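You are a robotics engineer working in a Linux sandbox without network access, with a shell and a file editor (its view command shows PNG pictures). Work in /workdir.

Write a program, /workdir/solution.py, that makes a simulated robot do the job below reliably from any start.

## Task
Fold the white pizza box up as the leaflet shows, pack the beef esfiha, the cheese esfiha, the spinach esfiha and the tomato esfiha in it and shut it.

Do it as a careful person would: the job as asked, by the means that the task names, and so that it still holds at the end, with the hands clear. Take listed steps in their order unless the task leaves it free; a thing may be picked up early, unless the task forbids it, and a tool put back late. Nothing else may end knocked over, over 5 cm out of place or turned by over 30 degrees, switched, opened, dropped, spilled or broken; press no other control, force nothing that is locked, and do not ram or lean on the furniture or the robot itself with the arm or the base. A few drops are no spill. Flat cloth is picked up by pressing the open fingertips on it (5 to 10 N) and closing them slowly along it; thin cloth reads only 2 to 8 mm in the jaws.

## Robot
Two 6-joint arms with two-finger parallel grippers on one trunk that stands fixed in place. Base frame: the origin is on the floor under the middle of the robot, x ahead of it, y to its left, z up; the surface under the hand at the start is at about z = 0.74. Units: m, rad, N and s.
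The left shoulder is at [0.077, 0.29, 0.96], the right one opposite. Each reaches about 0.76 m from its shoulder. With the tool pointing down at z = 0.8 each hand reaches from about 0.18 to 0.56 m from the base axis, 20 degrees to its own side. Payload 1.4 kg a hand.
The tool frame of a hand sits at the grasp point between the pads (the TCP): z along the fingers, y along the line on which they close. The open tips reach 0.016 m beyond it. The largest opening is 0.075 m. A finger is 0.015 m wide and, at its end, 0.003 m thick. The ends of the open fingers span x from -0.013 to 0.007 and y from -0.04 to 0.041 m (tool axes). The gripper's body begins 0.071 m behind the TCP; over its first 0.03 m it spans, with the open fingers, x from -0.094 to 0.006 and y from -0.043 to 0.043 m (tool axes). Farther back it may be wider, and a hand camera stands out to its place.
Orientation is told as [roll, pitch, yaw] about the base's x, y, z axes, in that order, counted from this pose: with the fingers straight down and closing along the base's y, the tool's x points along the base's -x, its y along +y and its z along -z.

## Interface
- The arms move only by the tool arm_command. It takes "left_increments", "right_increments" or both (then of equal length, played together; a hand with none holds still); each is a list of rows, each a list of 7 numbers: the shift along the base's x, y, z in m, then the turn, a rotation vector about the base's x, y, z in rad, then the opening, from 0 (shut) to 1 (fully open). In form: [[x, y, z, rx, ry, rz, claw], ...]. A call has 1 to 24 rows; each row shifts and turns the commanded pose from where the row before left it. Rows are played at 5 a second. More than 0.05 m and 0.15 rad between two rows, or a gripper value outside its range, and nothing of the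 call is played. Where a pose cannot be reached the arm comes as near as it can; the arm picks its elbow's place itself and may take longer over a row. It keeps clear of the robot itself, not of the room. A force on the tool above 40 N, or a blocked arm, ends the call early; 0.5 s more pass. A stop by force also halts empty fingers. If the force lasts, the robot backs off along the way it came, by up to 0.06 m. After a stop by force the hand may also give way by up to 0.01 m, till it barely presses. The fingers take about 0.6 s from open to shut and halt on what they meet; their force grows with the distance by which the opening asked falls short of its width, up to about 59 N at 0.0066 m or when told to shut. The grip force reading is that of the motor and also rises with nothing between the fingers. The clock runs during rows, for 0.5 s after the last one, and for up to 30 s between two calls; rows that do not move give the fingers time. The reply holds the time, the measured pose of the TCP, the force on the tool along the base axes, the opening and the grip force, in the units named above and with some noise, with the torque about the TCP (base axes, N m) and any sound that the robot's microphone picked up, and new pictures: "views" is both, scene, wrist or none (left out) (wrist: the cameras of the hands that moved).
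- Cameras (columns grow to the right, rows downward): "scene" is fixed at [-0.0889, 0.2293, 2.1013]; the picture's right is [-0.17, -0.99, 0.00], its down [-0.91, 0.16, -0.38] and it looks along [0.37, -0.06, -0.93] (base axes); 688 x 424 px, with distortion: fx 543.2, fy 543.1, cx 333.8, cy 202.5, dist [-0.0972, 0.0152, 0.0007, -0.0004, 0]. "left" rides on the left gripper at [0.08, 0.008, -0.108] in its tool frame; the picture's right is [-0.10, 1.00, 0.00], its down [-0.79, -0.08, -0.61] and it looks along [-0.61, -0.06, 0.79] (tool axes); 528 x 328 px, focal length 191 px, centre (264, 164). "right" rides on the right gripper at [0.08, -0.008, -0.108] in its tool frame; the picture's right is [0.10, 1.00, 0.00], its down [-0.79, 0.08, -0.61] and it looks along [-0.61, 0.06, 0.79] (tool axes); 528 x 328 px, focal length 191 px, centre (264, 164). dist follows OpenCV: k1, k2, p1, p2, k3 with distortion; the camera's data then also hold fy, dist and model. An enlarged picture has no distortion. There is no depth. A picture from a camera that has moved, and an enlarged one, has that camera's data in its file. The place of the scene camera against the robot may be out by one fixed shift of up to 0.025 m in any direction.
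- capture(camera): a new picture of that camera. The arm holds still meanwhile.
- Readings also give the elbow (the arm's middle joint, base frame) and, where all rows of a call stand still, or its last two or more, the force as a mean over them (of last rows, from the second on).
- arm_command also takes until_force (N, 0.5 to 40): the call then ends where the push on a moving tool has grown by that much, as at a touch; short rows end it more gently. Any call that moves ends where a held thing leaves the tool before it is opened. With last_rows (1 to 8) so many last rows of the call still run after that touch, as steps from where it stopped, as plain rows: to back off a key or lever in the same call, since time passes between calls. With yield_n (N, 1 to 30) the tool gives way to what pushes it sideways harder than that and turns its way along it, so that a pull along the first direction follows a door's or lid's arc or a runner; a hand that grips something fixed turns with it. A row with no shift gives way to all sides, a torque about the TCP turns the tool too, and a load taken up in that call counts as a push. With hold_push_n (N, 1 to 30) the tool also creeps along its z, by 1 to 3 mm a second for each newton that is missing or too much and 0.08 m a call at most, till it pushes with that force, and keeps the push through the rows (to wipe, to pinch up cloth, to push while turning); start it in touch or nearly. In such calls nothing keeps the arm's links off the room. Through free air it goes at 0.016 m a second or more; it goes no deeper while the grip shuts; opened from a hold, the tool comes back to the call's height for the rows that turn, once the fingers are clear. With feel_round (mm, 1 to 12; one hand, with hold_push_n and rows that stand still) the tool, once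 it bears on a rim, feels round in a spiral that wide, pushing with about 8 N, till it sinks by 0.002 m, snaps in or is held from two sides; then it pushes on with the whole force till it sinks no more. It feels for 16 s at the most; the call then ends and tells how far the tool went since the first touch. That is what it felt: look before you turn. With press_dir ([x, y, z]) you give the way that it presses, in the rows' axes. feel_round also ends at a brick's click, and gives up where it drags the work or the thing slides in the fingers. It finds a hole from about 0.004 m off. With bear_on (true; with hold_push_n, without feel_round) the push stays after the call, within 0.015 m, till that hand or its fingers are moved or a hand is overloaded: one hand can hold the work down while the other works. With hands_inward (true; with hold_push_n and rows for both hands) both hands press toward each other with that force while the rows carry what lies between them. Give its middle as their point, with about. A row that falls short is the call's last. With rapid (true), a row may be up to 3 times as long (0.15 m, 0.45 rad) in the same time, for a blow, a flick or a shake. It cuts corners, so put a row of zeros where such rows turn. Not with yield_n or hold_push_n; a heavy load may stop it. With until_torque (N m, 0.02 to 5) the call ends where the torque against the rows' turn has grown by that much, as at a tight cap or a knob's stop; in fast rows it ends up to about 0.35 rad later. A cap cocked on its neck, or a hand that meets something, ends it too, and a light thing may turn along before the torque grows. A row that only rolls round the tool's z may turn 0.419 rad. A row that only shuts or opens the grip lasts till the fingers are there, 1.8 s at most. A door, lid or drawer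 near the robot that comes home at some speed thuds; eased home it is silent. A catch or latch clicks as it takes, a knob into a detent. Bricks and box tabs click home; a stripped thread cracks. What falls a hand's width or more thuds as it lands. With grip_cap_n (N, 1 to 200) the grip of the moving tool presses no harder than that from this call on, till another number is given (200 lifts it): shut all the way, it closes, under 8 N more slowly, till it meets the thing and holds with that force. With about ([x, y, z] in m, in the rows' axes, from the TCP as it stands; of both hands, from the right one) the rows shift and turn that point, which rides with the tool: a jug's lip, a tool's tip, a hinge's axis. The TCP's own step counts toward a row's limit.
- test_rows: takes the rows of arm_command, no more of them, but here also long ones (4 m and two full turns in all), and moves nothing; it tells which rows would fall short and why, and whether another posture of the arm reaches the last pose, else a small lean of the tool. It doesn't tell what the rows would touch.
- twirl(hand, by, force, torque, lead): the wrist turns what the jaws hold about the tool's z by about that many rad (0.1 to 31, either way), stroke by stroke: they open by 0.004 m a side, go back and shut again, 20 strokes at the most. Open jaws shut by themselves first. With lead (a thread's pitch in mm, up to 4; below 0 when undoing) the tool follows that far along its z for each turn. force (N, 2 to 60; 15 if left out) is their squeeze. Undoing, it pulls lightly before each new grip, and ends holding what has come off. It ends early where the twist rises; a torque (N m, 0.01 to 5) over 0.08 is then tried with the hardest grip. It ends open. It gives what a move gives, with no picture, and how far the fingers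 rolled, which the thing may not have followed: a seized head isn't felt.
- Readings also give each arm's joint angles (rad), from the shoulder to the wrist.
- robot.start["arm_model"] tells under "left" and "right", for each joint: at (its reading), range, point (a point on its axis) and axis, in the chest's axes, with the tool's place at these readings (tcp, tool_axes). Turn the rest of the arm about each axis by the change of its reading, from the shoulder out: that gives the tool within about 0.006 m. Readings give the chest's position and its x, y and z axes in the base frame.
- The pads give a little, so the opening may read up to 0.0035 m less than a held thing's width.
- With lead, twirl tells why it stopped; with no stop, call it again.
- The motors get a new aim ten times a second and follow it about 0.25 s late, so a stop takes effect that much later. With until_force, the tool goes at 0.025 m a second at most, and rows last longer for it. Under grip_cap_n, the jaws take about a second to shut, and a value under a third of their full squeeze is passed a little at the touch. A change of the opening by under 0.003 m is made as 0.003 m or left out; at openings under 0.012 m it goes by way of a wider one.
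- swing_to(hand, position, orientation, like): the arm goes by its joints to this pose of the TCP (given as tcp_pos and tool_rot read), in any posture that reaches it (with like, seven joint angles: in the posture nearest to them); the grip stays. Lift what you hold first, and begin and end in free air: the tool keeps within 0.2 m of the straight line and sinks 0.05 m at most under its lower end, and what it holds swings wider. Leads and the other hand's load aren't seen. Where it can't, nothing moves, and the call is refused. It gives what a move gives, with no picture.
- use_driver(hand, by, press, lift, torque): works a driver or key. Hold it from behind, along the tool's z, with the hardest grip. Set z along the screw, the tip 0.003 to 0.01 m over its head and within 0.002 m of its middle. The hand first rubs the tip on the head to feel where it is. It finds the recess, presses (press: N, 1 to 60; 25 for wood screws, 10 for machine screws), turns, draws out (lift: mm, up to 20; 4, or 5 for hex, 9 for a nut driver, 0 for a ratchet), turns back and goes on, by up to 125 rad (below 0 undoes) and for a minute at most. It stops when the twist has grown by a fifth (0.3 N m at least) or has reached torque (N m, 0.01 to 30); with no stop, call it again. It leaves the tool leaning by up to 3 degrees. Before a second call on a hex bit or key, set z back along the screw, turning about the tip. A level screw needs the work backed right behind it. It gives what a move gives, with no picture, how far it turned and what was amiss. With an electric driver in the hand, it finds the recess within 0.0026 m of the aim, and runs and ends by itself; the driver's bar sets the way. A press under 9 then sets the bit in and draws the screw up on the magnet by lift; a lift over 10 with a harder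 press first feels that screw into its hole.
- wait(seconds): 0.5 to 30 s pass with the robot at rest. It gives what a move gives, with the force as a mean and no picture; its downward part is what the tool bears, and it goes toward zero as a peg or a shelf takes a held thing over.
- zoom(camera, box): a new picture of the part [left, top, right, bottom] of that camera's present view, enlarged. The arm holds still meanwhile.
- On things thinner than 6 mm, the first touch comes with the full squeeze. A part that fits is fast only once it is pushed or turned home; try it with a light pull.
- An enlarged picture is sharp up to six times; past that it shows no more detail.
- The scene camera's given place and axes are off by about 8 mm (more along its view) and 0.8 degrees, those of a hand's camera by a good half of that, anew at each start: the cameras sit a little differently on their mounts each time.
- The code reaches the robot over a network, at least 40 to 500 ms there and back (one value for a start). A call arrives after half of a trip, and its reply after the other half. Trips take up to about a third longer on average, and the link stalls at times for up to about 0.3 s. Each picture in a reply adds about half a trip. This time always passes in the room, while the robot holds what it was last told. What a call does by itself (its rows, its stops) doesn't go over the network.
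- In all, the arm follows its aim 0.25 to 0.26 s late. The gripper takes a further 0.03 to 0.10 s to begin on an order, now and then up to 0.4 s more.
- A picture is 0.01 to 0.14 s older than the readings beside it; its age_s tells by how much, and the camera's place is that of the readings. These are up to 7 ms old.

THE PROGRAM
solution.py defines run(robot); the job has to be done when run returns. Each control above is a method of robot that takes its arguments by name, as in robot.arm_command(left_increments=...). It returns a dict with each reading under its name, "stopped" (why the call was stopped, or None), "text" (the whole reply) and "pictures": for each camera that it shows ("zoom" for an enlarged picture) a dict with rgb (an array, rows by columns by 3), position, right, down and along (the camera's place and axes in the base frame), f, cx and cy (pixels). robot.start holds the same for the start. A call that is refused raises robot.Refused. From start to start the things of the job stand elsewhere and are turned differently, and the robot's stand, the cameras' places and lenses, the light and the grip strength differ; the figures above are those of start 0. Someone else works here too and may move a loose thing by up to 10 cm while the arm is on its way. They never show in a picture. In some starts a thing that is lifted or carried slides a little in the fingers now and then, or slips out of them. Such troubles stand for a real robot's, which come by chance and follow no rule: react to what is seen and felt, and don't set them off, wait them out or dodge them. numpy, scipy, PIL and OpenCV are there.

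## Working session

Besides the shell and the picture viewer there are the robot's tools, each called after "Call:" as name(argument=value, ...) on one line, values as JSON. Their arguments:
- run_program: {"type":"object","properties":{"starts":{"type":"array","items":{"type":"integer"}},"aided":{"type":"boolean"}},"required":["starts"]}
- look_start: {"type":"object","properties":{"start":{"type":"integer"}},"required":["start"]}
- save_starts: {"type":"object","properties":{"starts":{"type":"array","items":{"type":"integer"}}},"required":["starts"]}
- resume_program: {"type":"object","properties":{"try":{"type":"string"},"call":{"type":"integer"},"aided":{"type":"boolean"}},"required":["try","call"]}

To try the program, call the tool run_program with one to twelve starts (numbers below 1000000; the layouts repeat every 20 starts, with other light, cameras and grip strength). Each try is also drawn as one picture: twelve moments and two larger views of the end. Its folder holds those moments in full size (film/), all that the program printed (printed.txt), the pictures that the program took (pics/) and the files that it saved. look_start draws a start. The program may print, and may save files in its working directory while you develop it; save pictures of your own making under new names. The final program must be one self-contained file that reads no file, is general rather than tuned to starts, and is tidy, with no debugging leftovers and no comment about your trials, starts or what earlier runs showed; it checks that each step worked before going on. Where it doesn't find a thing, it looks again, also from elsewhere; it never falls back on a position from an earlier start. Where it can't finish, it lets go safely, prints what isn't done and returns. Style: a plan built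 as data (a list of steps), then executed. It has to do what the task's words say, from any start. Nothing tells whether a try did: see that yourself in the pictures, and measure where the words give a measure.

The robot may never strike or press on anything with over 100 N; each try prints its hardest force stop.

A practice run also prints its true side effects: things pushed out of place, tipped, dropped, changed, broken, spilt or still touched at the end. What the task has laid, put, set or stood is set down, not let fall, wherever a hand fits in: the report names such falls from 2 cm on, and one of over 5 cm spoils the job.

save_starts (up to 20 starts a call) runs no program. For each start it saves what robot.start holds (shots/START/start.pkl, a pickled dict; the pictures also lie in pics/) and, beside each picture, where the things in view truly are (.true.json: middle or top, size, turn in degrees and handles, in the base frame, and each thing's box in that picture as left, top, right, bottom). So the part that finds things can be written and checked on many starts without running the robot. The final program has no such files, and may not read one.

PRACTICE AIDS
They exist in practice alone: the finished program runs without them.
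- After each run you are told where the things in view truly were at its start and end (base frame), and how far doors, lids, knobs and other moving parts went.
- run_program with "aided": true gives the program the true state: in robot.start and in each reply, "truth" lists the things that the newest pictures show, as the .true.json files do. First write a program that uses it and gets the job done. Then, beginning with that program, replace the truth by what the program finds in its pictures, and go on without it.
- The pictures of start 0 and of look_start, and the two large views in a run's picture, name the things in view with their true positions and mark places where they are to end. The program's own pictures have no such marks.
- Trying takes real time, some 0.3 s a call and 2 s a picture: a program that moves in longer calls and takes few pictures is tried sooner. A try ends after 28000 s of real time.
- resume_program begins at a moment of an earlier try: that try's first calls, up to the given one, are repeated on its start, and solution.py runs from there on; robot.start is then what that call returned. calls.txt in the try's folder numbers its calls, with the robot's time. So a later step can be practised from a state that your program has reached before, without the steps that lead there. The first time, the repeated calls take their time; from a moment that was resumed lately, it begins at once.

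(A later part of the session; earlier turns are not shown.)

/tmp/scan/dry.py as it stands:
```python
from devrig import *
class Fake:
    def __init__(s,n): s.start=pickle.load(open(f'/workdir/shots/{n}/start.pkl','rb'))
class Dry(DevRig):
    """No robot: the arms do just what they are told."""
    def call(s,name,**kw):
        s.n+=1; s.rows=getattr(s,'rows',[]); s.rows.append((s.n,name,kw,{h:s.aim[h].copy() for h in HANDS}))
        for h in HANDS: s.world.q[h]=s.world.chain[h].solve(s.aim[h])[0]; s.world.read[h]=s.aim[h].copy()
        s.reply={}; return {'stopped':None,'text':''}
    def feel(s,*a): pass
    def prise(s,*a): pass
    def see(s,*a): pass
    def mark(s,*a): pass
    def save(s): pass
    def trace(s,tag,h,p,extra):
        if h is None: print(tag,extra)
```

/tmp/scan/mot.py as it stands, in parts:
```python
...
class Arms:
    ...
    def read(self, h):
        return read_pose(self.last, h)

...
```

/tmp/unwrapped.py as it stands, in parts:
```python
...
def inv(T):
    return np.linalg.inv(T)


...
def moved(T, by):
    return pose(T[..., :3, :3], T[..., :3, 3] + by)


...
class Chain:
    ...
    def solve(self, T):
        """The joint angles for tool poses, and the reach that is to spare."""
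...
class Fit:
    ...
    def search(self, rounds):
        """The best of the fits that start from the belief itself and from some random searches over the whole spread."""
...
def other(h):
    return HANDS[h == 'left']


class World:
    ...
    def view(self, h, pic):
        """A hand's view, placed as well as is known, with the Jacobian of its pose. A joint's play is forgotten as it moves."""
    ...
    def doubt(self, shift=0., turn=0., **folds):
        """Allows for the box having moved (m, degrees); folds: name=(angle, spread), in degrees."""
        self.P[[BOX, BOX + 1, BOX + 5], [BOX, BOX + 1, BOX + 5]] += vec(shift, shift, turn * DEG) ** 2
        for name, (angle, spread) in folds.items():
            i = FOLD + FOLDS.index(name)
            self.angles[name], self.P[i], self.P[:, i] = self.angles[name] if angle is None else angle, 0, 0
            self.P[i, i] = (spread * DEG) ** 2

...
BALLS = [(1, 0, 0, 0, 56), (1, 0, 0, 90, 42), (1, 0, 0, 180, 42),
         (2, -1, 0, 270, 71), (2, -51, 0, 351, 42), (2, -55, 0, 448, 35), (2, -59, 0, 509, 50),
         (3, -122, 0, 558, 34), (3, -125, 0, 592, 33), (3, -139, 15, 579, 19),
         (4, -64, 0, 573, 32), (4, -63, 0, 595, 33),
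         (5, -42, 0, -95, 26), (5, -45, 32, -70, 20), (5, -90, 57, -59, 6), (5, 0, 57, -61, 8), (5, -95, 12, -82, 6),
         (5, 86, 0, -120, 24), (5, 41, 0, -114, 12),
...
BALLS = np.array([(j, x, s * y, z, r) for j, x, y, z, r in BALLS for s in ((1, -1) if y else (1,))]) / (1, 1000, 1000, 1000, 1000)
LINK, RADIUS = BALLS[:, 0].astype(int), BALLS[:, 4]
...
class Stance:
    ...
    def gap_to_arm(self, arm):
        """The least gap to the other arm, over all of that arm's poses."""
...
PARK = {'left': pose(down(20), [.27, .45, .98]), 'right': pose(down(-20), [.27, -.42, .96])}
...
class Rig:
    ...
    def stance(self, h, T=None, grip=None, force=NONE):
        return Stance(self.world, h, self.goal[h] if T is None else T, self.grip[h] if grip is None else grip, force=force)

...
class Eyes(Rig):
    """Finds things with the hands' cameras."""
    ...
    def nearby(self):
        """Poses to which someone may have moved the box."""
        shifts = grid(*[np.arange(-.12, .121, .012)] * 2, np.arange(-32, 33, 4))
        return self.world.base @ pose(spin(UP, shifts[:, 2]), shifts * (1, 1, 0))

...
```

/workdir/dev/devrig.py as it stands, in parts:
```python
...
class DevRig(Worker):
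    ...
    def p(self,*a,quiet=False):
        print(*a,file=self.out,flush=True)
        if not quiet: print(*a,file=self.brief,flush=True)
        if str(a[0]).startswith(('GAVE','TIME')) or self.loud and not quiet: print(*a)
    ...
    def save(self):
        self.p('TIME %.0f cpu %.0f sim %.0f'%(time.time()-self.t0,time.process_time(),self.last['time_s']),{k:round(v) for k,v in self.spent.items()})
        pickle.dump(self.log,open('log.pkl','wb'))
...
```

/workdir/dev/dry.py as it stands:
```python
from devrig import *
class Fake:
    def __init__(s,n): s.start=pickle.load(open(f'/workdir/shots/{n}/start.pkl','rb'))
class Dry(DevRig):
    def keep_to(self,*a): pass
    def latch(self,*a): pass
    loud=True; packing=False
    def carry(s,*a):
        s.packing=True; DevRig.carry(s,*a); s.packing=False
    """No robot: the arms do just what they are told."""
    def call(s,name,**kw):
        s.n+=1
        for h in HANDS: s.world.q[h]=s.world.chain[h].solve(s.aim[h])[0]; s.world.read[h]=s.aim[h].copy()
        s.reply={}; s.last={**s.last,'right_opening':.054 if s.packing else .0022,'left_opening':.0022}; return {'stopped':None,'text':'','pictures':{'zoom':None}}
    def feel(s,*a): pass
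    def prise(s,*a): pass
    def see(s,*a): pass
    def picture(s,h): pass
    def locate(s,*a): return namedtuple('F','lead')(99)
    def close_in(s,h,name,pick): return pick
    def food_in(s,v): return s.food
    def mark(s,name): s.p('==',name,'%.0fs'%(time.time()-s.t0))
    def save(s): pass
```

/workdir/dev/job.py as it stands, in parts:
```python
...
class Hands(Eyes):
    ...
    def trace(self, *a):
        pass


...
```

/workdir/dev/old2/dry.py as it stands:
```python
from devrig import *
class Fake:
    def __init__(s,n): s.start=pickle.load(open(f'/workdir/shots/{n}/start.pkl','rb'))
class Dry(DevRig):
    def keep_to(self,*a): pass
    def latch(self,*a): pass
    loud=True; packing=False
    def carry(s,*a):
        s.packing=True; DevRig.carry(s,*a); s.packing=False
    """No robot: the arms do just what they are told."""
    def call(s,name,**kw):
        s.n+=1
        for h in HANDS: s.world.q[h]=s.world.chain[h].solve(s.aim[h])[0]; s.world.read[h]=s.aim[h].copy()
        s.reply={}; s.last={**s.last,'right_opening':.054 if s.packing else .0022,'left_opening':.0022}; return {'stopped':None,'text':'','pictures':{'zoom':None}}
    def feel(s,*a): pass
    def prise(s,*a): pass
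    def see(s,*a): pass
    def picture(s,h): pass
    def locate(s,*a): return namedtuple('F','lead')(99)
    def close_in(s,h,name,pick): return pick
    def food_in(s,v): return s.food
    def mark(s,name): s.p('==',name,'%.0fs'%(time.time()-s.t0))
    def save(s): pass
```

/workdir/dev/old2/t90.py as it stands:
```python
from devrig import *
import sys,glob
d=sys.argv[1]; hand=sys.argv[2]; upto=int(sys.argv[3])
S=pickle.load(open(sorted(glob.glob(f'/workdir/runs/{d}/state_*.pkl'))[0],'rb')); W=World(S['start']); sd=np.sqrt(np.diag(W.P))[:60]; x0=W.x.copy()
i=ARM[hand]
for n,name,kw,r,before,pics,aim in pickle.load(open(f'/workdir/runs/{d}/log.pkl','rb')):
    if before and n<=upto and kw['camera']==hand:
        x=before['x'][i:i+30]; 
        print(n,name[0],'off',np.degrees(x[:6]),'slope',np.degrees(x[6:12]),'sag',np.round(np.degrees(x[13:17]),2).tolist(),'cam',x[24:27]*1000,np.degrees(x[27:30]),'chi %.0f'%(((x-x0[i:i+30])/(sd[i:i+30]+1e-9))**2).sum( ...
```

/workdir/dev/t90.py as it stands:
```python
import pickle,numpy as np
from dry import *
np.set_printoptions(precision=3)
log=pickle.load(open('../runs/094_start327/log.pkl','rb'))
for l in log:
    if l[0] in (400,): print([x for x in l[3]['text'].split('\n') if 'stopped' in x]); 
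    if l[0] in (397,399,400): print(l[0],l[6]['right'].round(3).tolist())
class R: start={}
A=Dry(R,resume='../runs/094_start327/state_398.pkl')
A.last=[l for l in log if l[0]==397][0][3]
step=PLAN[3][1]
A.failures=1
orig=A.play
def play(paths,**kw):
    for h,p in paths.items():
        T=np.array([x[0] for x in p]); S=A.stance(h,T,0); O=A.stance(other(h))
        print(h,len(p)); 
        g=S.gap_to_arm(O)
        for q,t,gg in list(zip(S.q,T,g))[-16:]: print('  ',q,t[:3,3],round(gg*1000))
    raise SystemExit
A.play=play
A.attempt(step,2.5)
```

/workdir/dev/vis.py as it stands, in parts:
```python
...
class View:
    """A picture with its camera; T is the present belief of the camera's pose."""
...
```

View /tmp/m.png

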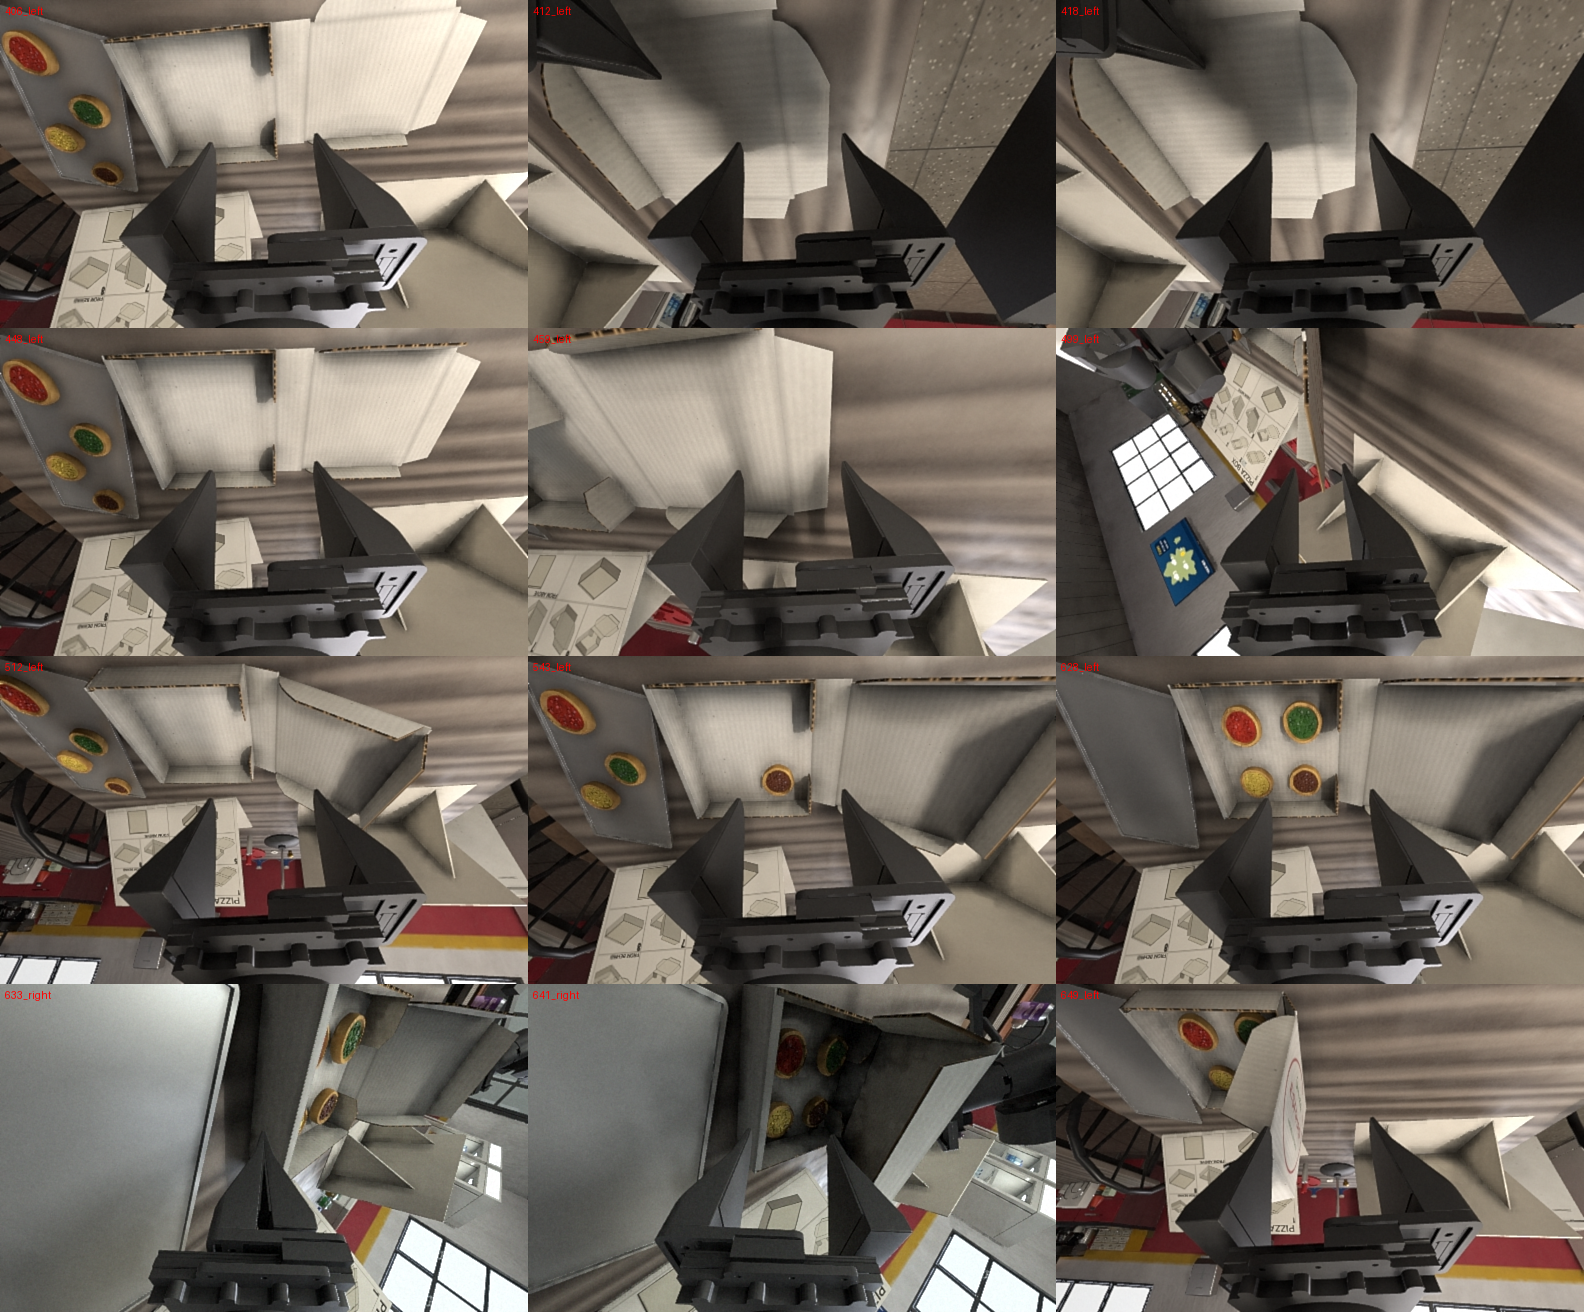

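```bash
cd /workdir/dev; sed -n 1,272p vis.py | grep -n "def \|^class " ; cat ../runs/093_start327/pics/448_left.json | cut -c1-500; cat > t91.py <<'E'
import pickle,json,numpy as np
from dry import *
from PIL import Image
class R: start={}
A=Dry(R,resume='../runs/094_start327/state_398.pkl'); W=A.world
def load(n):
    h=n.split('_')[1]; p=json.load(open(f'../runs/093_start327/pics/{n}.json')); p['rgb']=np.array(Image.open(f'../runs/093_start327/pics/{n}.png').convert('RGB'))
    T=View(p).given@inv(W.mount[h]); W.q[h]=W.chain[h].solve(T)[0]; W.read[h]=T
    o=other(h); W.read[o]=PARK[o]; W.q[o]=W.chain[o].solve(PARK[o])[0]
    return W.view(h,p)
for n,g in (('406_left',{}),('448_left',dict(wingN=85)),('488_left',dict(back=35,lid=9)),('512_left',dict(back=26,flap=68)),('543_left',{}),('571_left',{}),('628_left',{}),('649_left',dict(back=52,lid=35))):
    W.doubt(.01,3,wingN=(None,10),**{k:(a,10) for k,a in g.items() if k!='wingN'})
    if 'wingN' in g: W.doubt(wingN=(85,10))
    v=load(n); f=Eyes.locate(A,v,A.nearby())
    print(n,round(f.share,2),W.base[:2,3]*1000,{k:round(a) for k,a in W.angles.items() if k in('wingN','wingF','sideN','back','lid','flap','bearN')})
E
python3 t91.py 2>&1 | tail -12; rm -f trace.txt brief.txt
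```

```text
4:class View:
7:    def __init__(self, pic, T=None):
18:    def project(self, pts):
22:    def sees(self, px, depth, rim=3):
27:    def from_above(self, xs, ys, z):
32:    def nearness(self):
44:def _rim_points(step=.006):
66:def inside(outline, pts):
79:def lineage(name):
86:def card_along(poses, eye, pts):
97:def rim_points(base, angles, eye):
122:def rim_in_view(view, base, angles):
142:def edge_offsets(view, rim, reach):
160:def best_places(view, places, pts, alongs, free, blur, count):
178:def dark_apex(gray, near):
189:def nudged(T, d):
193:class Fit:
197:    def __init__(self, view, base, angles, spread):
203:    def set(self, z):
208:    def rim(self):
212:    def refine(self, reaches=(8, 6, 4, 3, 2.5, 2, 2)):
231:    def with_folds(self, guess):
238:    def among(self, guesses):
246:    def misses(self, zs, blur, rng):
258:    def search(self, rounds):
{"position": [0.2745, 0.2077, 1.044], "right": [0.0947, 0.9954, -0.0158], "down": [0.759, -0.0619, 0.6481], "along": [0.6442, -0.0734, -0.7613], "f": 190.6, "cx": 264.0, "cy": 164.0, "age_s": 0.097}
406_left 0.83 [371.5 123. ] {'back': 0, 'lid': -1, 'flap': 0, 'sideN': 92, 'bearN': 87, 'wingN': 1, 'wingF': 93}
448_left 0.84 [366.2 126.9] {'back': 0, 'lid': -1, 'flap': 0, 'sideN': 92, 'bearN': 87, 'wingN': 83, 'wingF': 93}
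488_left 0.78 [367.3 126.6] {'back': 32, 'lid': 9, 'flap': 0, 'sideN': 92, 'bearN': 87, 'wingN': 83, 'wingF': 93}
512_left 0.75 [367.9 126.3] {'back': 26, 'lid': 9, 'flap': 67, 'sideN': 92, 'bearN': 87, 'wingN': 83, 'wingF': 93}
543_left 0.77 [367.7 127.4] {'back': 26, 'lid': 9, 'flap': 67, 'sideN': 92, 'bearN': 87, 'wingN': 92, 'wingF': 93}
571_left 0.8 [368.1 127.8] {'back': 26, 'lid': 9, 'flap': 67, 'sideN': 92, 'bearN': 87, 'wingN': 91, 'wingF': 93}
628_left 0.77 [367.8 127.5] {'back': 26, 'lid': 9, 'flap': 67, 'sideN': 92, 'bearN': 87, 'wingN': 92, 'wingF': 93}
649_left 0.6 [362.6  99.3] {'back': 63, 'lid': 30, 'flap': 67, 'sideN': 92, 'bearN': 87, 'wingN': 78, 'wingF': 93}
```

```bash
cd /workdir/dev; python3 - <<'E'
s=open('t90.py').read()
s=s.replace("        g=S.gap_to_arm(O)\n","        T=moved(T[-1],np.linspace(T[-2,:3,3]-T[-1,:3,3],0,25)); S=A.stance(h,T,0); g=S.gap_to_arm(O); print(np.round(g*1000)); d=np.linalg.norm(S.balls[0][:,:,None]-O.balls[0][None,None],axis=-1)-RADIUS[:,None]-RADIUS; k=np.unravel_index(d.argmin(),d.shape); print(k,BALLS[k[1]],BALLS[k[2]]); raise SystemExit\n")
open('t90.py','w').write(s)
E
python3 t90.py 2>&1 | tail -4 | cut -c1-300; rm -f trace.txt brief.txt; cat dryall.sh; cat t47.py; cat b.sh
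```

```text
398 plan ('left', [2.82], array([10.,  0.,  5., 15.]), array([-15.978, 205.385])) 
right 25
[39. 33. 27. 22. 20. 21. 22. 21. 22. 16. 11.  8.  6.  2.  1.  1.  4. 10. 17. 22. 21. 20. 20. 22. 26.]
(13, 17, 17) [ 5.    -0.09  -0.057 -0.059  0.006] [ 5.    -0.09  -0.057 -0.059  0.006]
#!/bin/bash
cd /workdir/dev; export OMP_NUM_THREADS=1 OPENBLAS_NUM_THREADS=1
echo "$@" | tr ' ' '\n' | xargs -P2 -I{} sh -c 'timeout 400 python3 t47.py {} > /tmp/dry{}.txt 2>&1'
for s in "$@"; do echo -n "$s: "; python3 - $s <<'P'
import sys,re
t=open(f'/tmp/dry{sys.argv[1]}.txt').read(); out=[]
for b in t.split('== ')[1:]:
    L=b.split('\n'); name=re.sub(r'fold in the |raise the |pack the | esfiha| wall| over the ears| and the lid| the','',' '.join(L[0].split()[:-1]))
    plans=[l for l in L if ' plan ' in l]; slid=len(plans)>1 and 'pack' not in L[0]
    c=re.search(r"plan \((?:'\w+', \[([^\]]*)\]|([\d.]+))",plans[-1]) if plans else None
    c=min(float(x) for x in (c[1] or c[2]).split(',')) if c else None
    if slid or (c or 0)>1.7 or 'While' in b: out.append(name+(' >' if slid else ' ')+('%.1f'%c if c is not None else '')+(' !'+re.search(r'While.*: (.*)',b)[1] if 'While' in b else ''))
print('; '.join(out),'END' if '== end' in t else t[-200:])
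P
done
from dry import *
from t42 import truth
import sys
E=[.205,.155,.155,.305,.155,.255,.305,.205,.255,.255,.355,.305,.305,.155,.255,.255,.305,.155,.205,.255]
def setup(s):
    A=Dry(Fake(s)); T=things(truth(s)); A.world.base=true_box(truth(s)); A.near,A.far=E[s],E[s]+.39
    A.food={k:vec(*T[k+' esfiha']['centre'][:2],FOOD_FLOOR) for k in FILLINGS if k+' esfiha' in T}
    if 'esfiha tray' in T: t=T['esfiha tray']; A.tray=box_pose(*t['centre'][:2],(t['yaw']+90)*DEG)
    A.world.see_tips=lambda *a: True
    return A
if __name__=='__main__':
  for s in map(int,sys.argv[1:]):
    print('#########',s); A=setup(s); A.mute+=('pinched','gripped','shift','scoop')
    try: A.learn_arm('left'); A.learn_arm('right')
    except Trouble as e: print('calib',e)
    A.go_on(0)
#!/bin/bash
cd /workdir/dev
cat kin.py model.py vis.py world.py space.py find.py rig.py eyes.py job.py steps.py devlib.py devrig.py "$@" | grep -vE '^from (devrig|kin|vis|model|job|devlib|world|rig|food|seq|space|find|eyes|steps) import' > ../solution.py
python3 -m py_compile ../solution.py
```

```bash
cd /workdir/runs; head -35 094_start324/brief.txt | cut -c1-170; cat 093_start324/printed.txt | uniq -c; awk '$1>=129 && $1<=177' 094_start324/trace.txt | grep -v place | cut -c1-150 | head -30
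```

```text
79 food b[ 7. -0.] s[3. 1.] c[5. 1.] t[-1.  0.] 
91 table 0.139 0.543 
== raise the far side wall 0.7 @91 163s
91 plan ('left', [0.7, 30.0], array([ 25.,   1.,  10., -15.]), array([ 27.1, -61. ])) 
129 box [307. 221. -23.] [0.2 5.2 0.8] sideF=87(+0) bearF=-13(+0) fearF=-13(+0)
== raise the near side wall 4.3 @129 261s
129 plan (0.51, 'left', 'sideF', array([ 0.,  0., 20.])) 
135 pinched l [ 92.  -38.1  23.3] F [ 1. -1. -1.] 2.4 sideF=90 fearF=-13 bearF=-13 [-1.3  5.6  0.5]
MOVED 136 white pizza [ 66. -35.   1.]
141 box [373. 187.  -0.] [0.5 6.3 0.7] 
141 plan ('left', [1.06, 1.89], array([25.,  0.,  5., 15.]), array([ 10.4, -27.9])) 
177 box [376. 187.  -2.] [0.1 5.2 0.4] bearN=-11(-2) sideN=86(+3) fearN=-11(+2)
== fold in the near front ear 0.4 @177 388s
177 plan ('left', [0.37, 30.0], array([  0., -12., -10., 164.]), array([  60.4, -172.7])) 
189 pinched l [-101.4 -126.9   28. ] F [ 1. -0. -1.] 2.1 fearN=-20 front=2 sideN=87 [-4.6  5.5 -0. ]
200 box [374. 187.  -2.] [-1.   6.3  0.1] fearN=90(-1)
== fold in the near back ear 0.0 @200 460s
200 plan ('left', [0.05, 30.0], array([  1.,   0., -10., 164.]), array([  -0., -125.])) 
212 pinched l [-103.7  123.5   30.4] F [ 1. -1.  1.] 2.1 bearN=-22 sideN=88 [-3.   8.4 -0. ]
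223 box [372. 187.  -2.] [-2.5  6.1 -0. ] bearN=90(-2)
== fold in the far front ear 2.9 @223 525s
223 plan (0.01, 'left', 'sideN', array([0., 0., 0.])) 
229 pinched l [-92.4  -1.4  22.3] F [-2. -0.  1.] 2.4 sideN=90 bearN=90 [0.7 7.5 0.3]
MOVED 230 white pizza [-22.  -1.   1.]
235 box [349. 187.  -6.] [-1.2  7.6  0.1] 
235 plan ('left', [1.27, 25.84], array([  0.,   0.,  20., 164.]), array([   1.7, -176.6])) 
248 pinched l [  87.6 -137.8   27.1] F [ 3. -1.  0.] 2.1 fearF=6 [-0.4  6.6  0.3]
260 box [360. 189.  -9.] [-1.5  6.6  0.1] fearF=88(+0)
== fold in the far back ear 30.0 @260 622s
260 plan (0.0, 'left', 'sideN', array([1., 0., 0.])) 
266 pinched l [-92.7   0.7  24.7] F [-0. -0.  1.] 2.4 sideN=90 front=0 fearF=88 [1.2 5.8 0.1]
272 box [350. 184.   7.] [-1.1  7.5  0. ] 
272 plan ('left', [0.05, 30.0], array([  1.,   0., -10., 164.]), array([  -0., -125.])) 
284 pinched l [110.3 133.5  27.4] F [-2.  0.  2.] 2.1 bearF=-23 [0.1 6.4 0.1]
295 box [350. 184.   7.] [-0.8  7.1  0. ] bearF=90(-2)
      5 While trying to raise the near side wall: the edge slipped off the finger.
      1 The box is folded, packed and shut.
129 locate (0.95, 139, 11.3) [-2.5  4.1  0.5]
129 box [307. 221. -23.] [0.2 5.2 0.8] sideF=87(+0) bearF=-13(+0) fearF=-13(+0)
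129 plan (0.51, 'left', 'sideF', array([ 0.,  0., 20.])) 
133 see (0.88, 63) [0.2 5.2 0.8]
135 pinched l [ 92.  -38.1  23.3] F [ 1. -1. -1.] 2.4 sideF=90 fearF=-13 bearF=-13 [-1.3  5.6  0.5]
141 locate (0.94, 130, inf) [-1.   4.9  0.4]
141 box [373. 187.  -0.] [0.5 6.3 0.7] 
141 plan ('left', [1.06, 1.89], array([25.,  0.,  5., 15.]), array([ 10.4, -27.9])) 
145 see (0.92, 54) [0.5 6.3 0.7]
148 felt r [  5.2 -31.    5.3] F [3. 3. 7.] [8.  6.3 2. ] sideF=87 [0.9 7.5 0.5]
151 see (0.92, 53) [0.9 7.5 0.5]
156 felt l [-153.2   30.2    1.3] F [1. 1. 7.] [12.  6.  1.]  [1.2 7.8 0.5]
157 in l [-143.8   28.5    0.1] F [-11.   1.   5.]   [0.4 7.9 0.7]
158 prise l [-143.7   28.4    2.4] F [-7.  2. -3.] [-4.5  3.4 -0.1] sideN=2 [0.4 7.9 0.7]
159 prise l [-144.    28.5    4. ] F [-11.   1.  -4.] [-4.8  3.5  0.1] sideN=4 [0.4 7.9 0.7]
160 prise l [-143.9   28.6    4. ] F [-11.   2.  -5.] [-4.7  3.6 -0.3]  [0.4 7.9 0.7]
161 prise l [-143.4   26.2    5.3] F [-16.   0.  -0.] [-4.2  1.2  1. ]  [0.  7.7 0.8]
162 prise l [-143.7   26.4    8.7] F [-12.   2.  -6.] [-5.1  1.4 -0.4] sideN=8 [-0.2  7.7  1. ]
163 prise l [-141.9   27.4   13.3] F [-10.   1.  -4.] [-4.4  2.4 -0.7] sideN=13 [-0.4  7.5  1. ]
164 prise l [-139.    28.8   19.1] F [-11.   2.  -7.] [-3.3  3.8 -0.4] sideN=21 [-1.4  6.7  1.6]
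165 prise l [-137.    29.    23.5] F [-11.  -0.  -5.] [-3.9  4.  -1.3] sideN=26 [-1.4  6.7  1.6]
166 prise l [-133.8   28.9   29.5] F [-12.   2.  -3.] [-3.3  3.9  0.5] sideN=34 [-1.4  6.7  1.6]
169 over l [-61.3  22.8  25.1] F [-5.  1. 17.]  sideN=143 bearN=-15 fearN=-15 [-1.6  6.7  1.7]
170 over l [-60.1  22.8  24.1] F [-3.  1. 12.]  sideN=145 bearN=-25 fearN=-25 [-1.6  6.7  1.7]
177 locate (0.86, 144, 18.9) [-1.6  6.7  1.7]
177 box [376. 187.  -2.] [0.1 5.2 0.4] bearN=-11(-2) sideN=86(+3) fearN=-11(+2)
177 plan ('left', [0.37, 30.0], array([  0., -12., -10., 164.]), array([  60.4, -172.7])) 
```

```bash
cd /workdir/runs/093_start324; ls pics/*.png | sed 's/pics\///; s/.png//' | awk -F_ '$1>120 && $1<340' | tr '\n' ' '; python3 - <<'E'
import json,glob
for f in sorted(glob.glob('pics/*.json')):
    n=int(f[5:8])
    if 125<n<330: p=json.load(open(f)); print(f[5:-5],p['position'],p['along'])
E
```

```text
126_left 157_left 163_left 172_left 177_left 184_left 204_left 209_left 215_left 222_left 244_left 250_right 254_left 261_left 282_left 286_left 291_left 299_left 304_left 311_left 331_left 335_left 126_left [0.385, 0.073, 0.9078] [0.1157, 0.5617, -0.8193]
157_left [0.2315, 0.29, 1.0467] [0.6035, -0.0639, -0.7947]
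163_left [0.424, 0.262, 0.9232] [-0.2718, -0.5987, -0.7535]
172_left [0.2584, 0.2616, 1.0476] [0.6002, -0.0709, -0.7967]
177_left [0.2415, 0.1329, 0.9051] [0.0898, 0.5665, -0.8192]
184_left [0.2413, 0.1329, 0.9049] [0.0894, 0.5666, -0.8191]
204_left [0.2726, 0.2578, 1.0522] [0.5733, -0.0784, -0.8156]
209_left [0.1998, 0.2717, 1.0146] [0.2514, -0.5709, -0.7816]
215_left [0.2389, 0.1297, 0.9057] [0.0907, 0.5662, -0.8193]
222_left [0.2388, 0.1297, 0.9056] [0.0905, 0.5663, -0.8193]
244_left [0.2765, 0.2584, 1.0546] [0.5744, -0.0814, -0.8145]
250_right [0.1936, 0.0548, 1.0072] [0.3124, 0.6135, -0.7253]
254_left [0.2427, 0.1567, 0.9053] [0.0917, 0.5593, -0.8239]
261_left [0.2426, 0.1567, 0.9052] [0.0914, 0.5593, -0.8239]
282_left [0.273, 0.26, 1.0539] [0.5826, -0.079, -0.8089]
286_left [0.1869, 0.1058, 1.0932] [0.381, 0.418, -0.8247]
291_left [0.4647, 0.2726, 0.9251] [-0.0329, -0.6544, -0.7555]
299_left [0.2527, 0.259, 1.0479] [0.6014, -0.0581, -0.7969]
304_left [0.2373, 0.1304, 0.9074] [0.0748, 0.5678, -0.8197]
311_left [0.2373, 0.1304, 0.9074] [0.0747, 0.5679, -0.8197]
```

```bash
cd /workdir/dev; cat > t92.py <<'E'
import re,glob,numpy as np
rows=[]
for f in sorted(glob.glob('../runs/0[789][0-9]_*/trace.txt')):
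    if int(f[8:11])<76: continue
    for b in open(f).read().split('== ')[1:]:
        L=b.split('\n'); name=L[0]
        if not re.search('side wall|wing',name): continue
        pr=[l for l in L if ' prise ' in l]; fe=[l for l in L if ' felt ' in l]; ins=[l for l in L if ' in ' in l and re.match(r'\d+ in ',l)]
        if not pr or len(fe)<2: continue
        num=lambda s: np.array(s.split(),float)
        hold=num(re.search(r'\[([^\]]*)\]',fe[0])[1]); fin=num(re.search(r'\[([^\]]*)\]',fe[1])[1])
        off=lambda l: num(re.findall(r'\[([^\]]*)\]',l)[-1])
        try: d=off(pr[-1])-off(fe[1])
        except Exception: continue
        if len(d)!=3: continue
        plan=[l for l in L if ' plan (' in l and 'array' in l][-1]
        rows.append((re.sub('raise the |fold in the ','',name.rsplit(' ',3)[0]),f[8:20],abs(hold[1]-fin[1]),d[0],d[2],'SLIP' if 'slipped' in b else '',len(pr),fe[1].split()[2]))
for k in sorted({r[0] for r in rows}):
    R=[r for r in rows if r[0]==k]; print(k,len(R),'slips',sum(bool(r[5]) for r in R))
    for lo,hi in ((0,20),(20,35),(35,50),(50,99)):
        S=[r for r in R if lo<=r[2]<hi]
        if S: print('   arm',lo,hi,len(S),'slips',sum(bool(r[5]) for r in S),'|yaw| med %.1f max %.1f'%(np.median([abs(r[4]) for r in S]),max(abs(r[4]) for r in S)),'dx med %.1f'%np.median([abs(r[3]) for r in S]))
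    for r in R:
        if r[5]: print('     ',r[1],np.round(r[2:5],1),r[6:])
E
python3 t92.py
```

```text
far side wall 63 slips 0
   arm 0 20 3 slips 0 |yaw| med 0.1 max 0.1 dx med 1.0
   arm 20 35 57 slips 0 |yaw| med 0.0 max 0.5 dx med 0.5
   arm 35 50 2 slips 0 |yaw| med 0.1 max 0.2 dx med 0.5
   arm 50 99 1 slips 0 |yaw| med 0.2 max 0.2 dx med 0.2
far wing 73 slips 14
   arm 0 20 26 slips 0 |yaw| med 0.0 max 0.2 dx med 0.1
   arm 20 35 40 slips 13 |yaw| med 0.0 max 0.3 dx med 0.1
   arm 35 50 7 slips 1 |yaw| med 0.0 max 0.3 dx med 0.2
      076_start23/ [21.2  0.   0. ] (4, 'l')
      079_start28/ [21.4  0.  -0.3] (4, 'l')
      079_start28/ [25.8 -0.2 -0.3] (4, 'l')
      079_start28/ [32.1  0.2  0.2] (4, 'l')
      079_start42/ [20.  -0.1  0. ] (8, 'l')
      079_start42/ [23.1 -0.1 -0.1] (8, 'l')
      079_start42/ [44.2 -0.1  0. ] (4, 'l')
      079_start44/ [29.3  0.2 -0.3] (4, 'l')
      079_start44/ [30.   0.3  0. ] (4, 'l')
      079_start45/ [21.5  0.   0. ] (4, 'l')
      080_start28/ [25.4 -3.9 -0.1] (4, 'l')
      080_start28/ [25.7 -4.3  0.3] (4, 'l')
      080_start28/ [25.1 -4.7  0. ] (4, 'l')
      082_start57/ [29.3 -0.2  0.1] (4, 'l')
near side wall 62 slips 0
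   arm 20 35 17 slips 0 |yaw| med 0.1 max 1.5 dx med 0.3
   arm 35 50 10 slips 0 |yaw| med 0.4 max 1.0 dx med 0.4
   arm 50 99 35 slips 0 |yaw| med 0.8 max 3.1 dx med 1.3
near wing 62 slips 6
   arm 0 20 1 slips 0 |yaw| med 0.0 max 0.0 dx med 0.1
   arm 20 35 32 slips 2 |yaw| med 0.2 max 1.3 dx med 0.3
   arm 35 50 22 slips 1 |yaw| med 0.9 max 2.3 dx med 1.0
   arm 50 99 7 slips 3 |yaw| med 0.6 max 4.8 dx med 1.4
      076_start35/ [51.4  0.   0. ] (1, 'l')
      079_start50/ [54.3 -0.4  0. ] (4, 'l')
      079_start52/ [27.3  0.   0. ] (4, 'l')
      082_start46/ [28.5 -0.6 -0.1] (2, 'l')
      082_start55/ [41.1 -0.1  0. ] (1, 'l')
      094_start327 [61.2  9.6  4.8] (8, 'l')
```

```bash
cd /workdir/runs/093_start324; python3 - <<'E'
from PIL import Image, ImageDraw
import glob
def mont(files,out,cols):
    W,H=528,328
    im=Image.new('RGB',(W*cols,H*((len(files)+cols-1)//cols)))
    for i,n in enumerate(files):
        p=Image.open(n).convert('RGB'); ImageDraw.Draw(p).text((5,5),n[-30:],fill=(255,0,0)); im.paste(p,(W*(i%cols),H*(i//cols)))
    im.save(out)
mont(['pics/172_left.png','pics/184_left.png','pics/204_left.png','../094_start324/pics/151_left.png' if glob.glob('../094_start324/pics/151_left.png') else sorted(glob.glob('../094_start324/pics/15[0-3]_left.png'))[0],'pics/222_left.png','pics/244_left.png'],'/tmp/m.png',3)
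E
awk '$1>=178 && $1<=204{printf "%s:%s:%s ",$1,$2,substr($4,1,3)}' calls.txt
```

```text
178:316.9:arm 179:317.9:wai 180:317.9:cap 181:319.0:arm 182:319.8:arm 183:320.6:arm 184:321.3:arm 185:323.1:arm 186:324.1:wai 187:324.2:cap 188:325.5:arm 189:326.2:arm 190:327.0:arm 191:327.8:arm 192:328.5:arm 193:329.3:arm 194:330.0:arm 195:330.8:arm 196:333.0:arm 197:333.7:arm 198:335.1:arm 199:336.9:arm 200:337.8:arm 201:340.0:arm 202:341.0:arm 203:347.0:arm 204:347.8:arm Traceback (most recent call last):
  File "<stdin>", line 9, in <module>
IndexError: list index out of range
```

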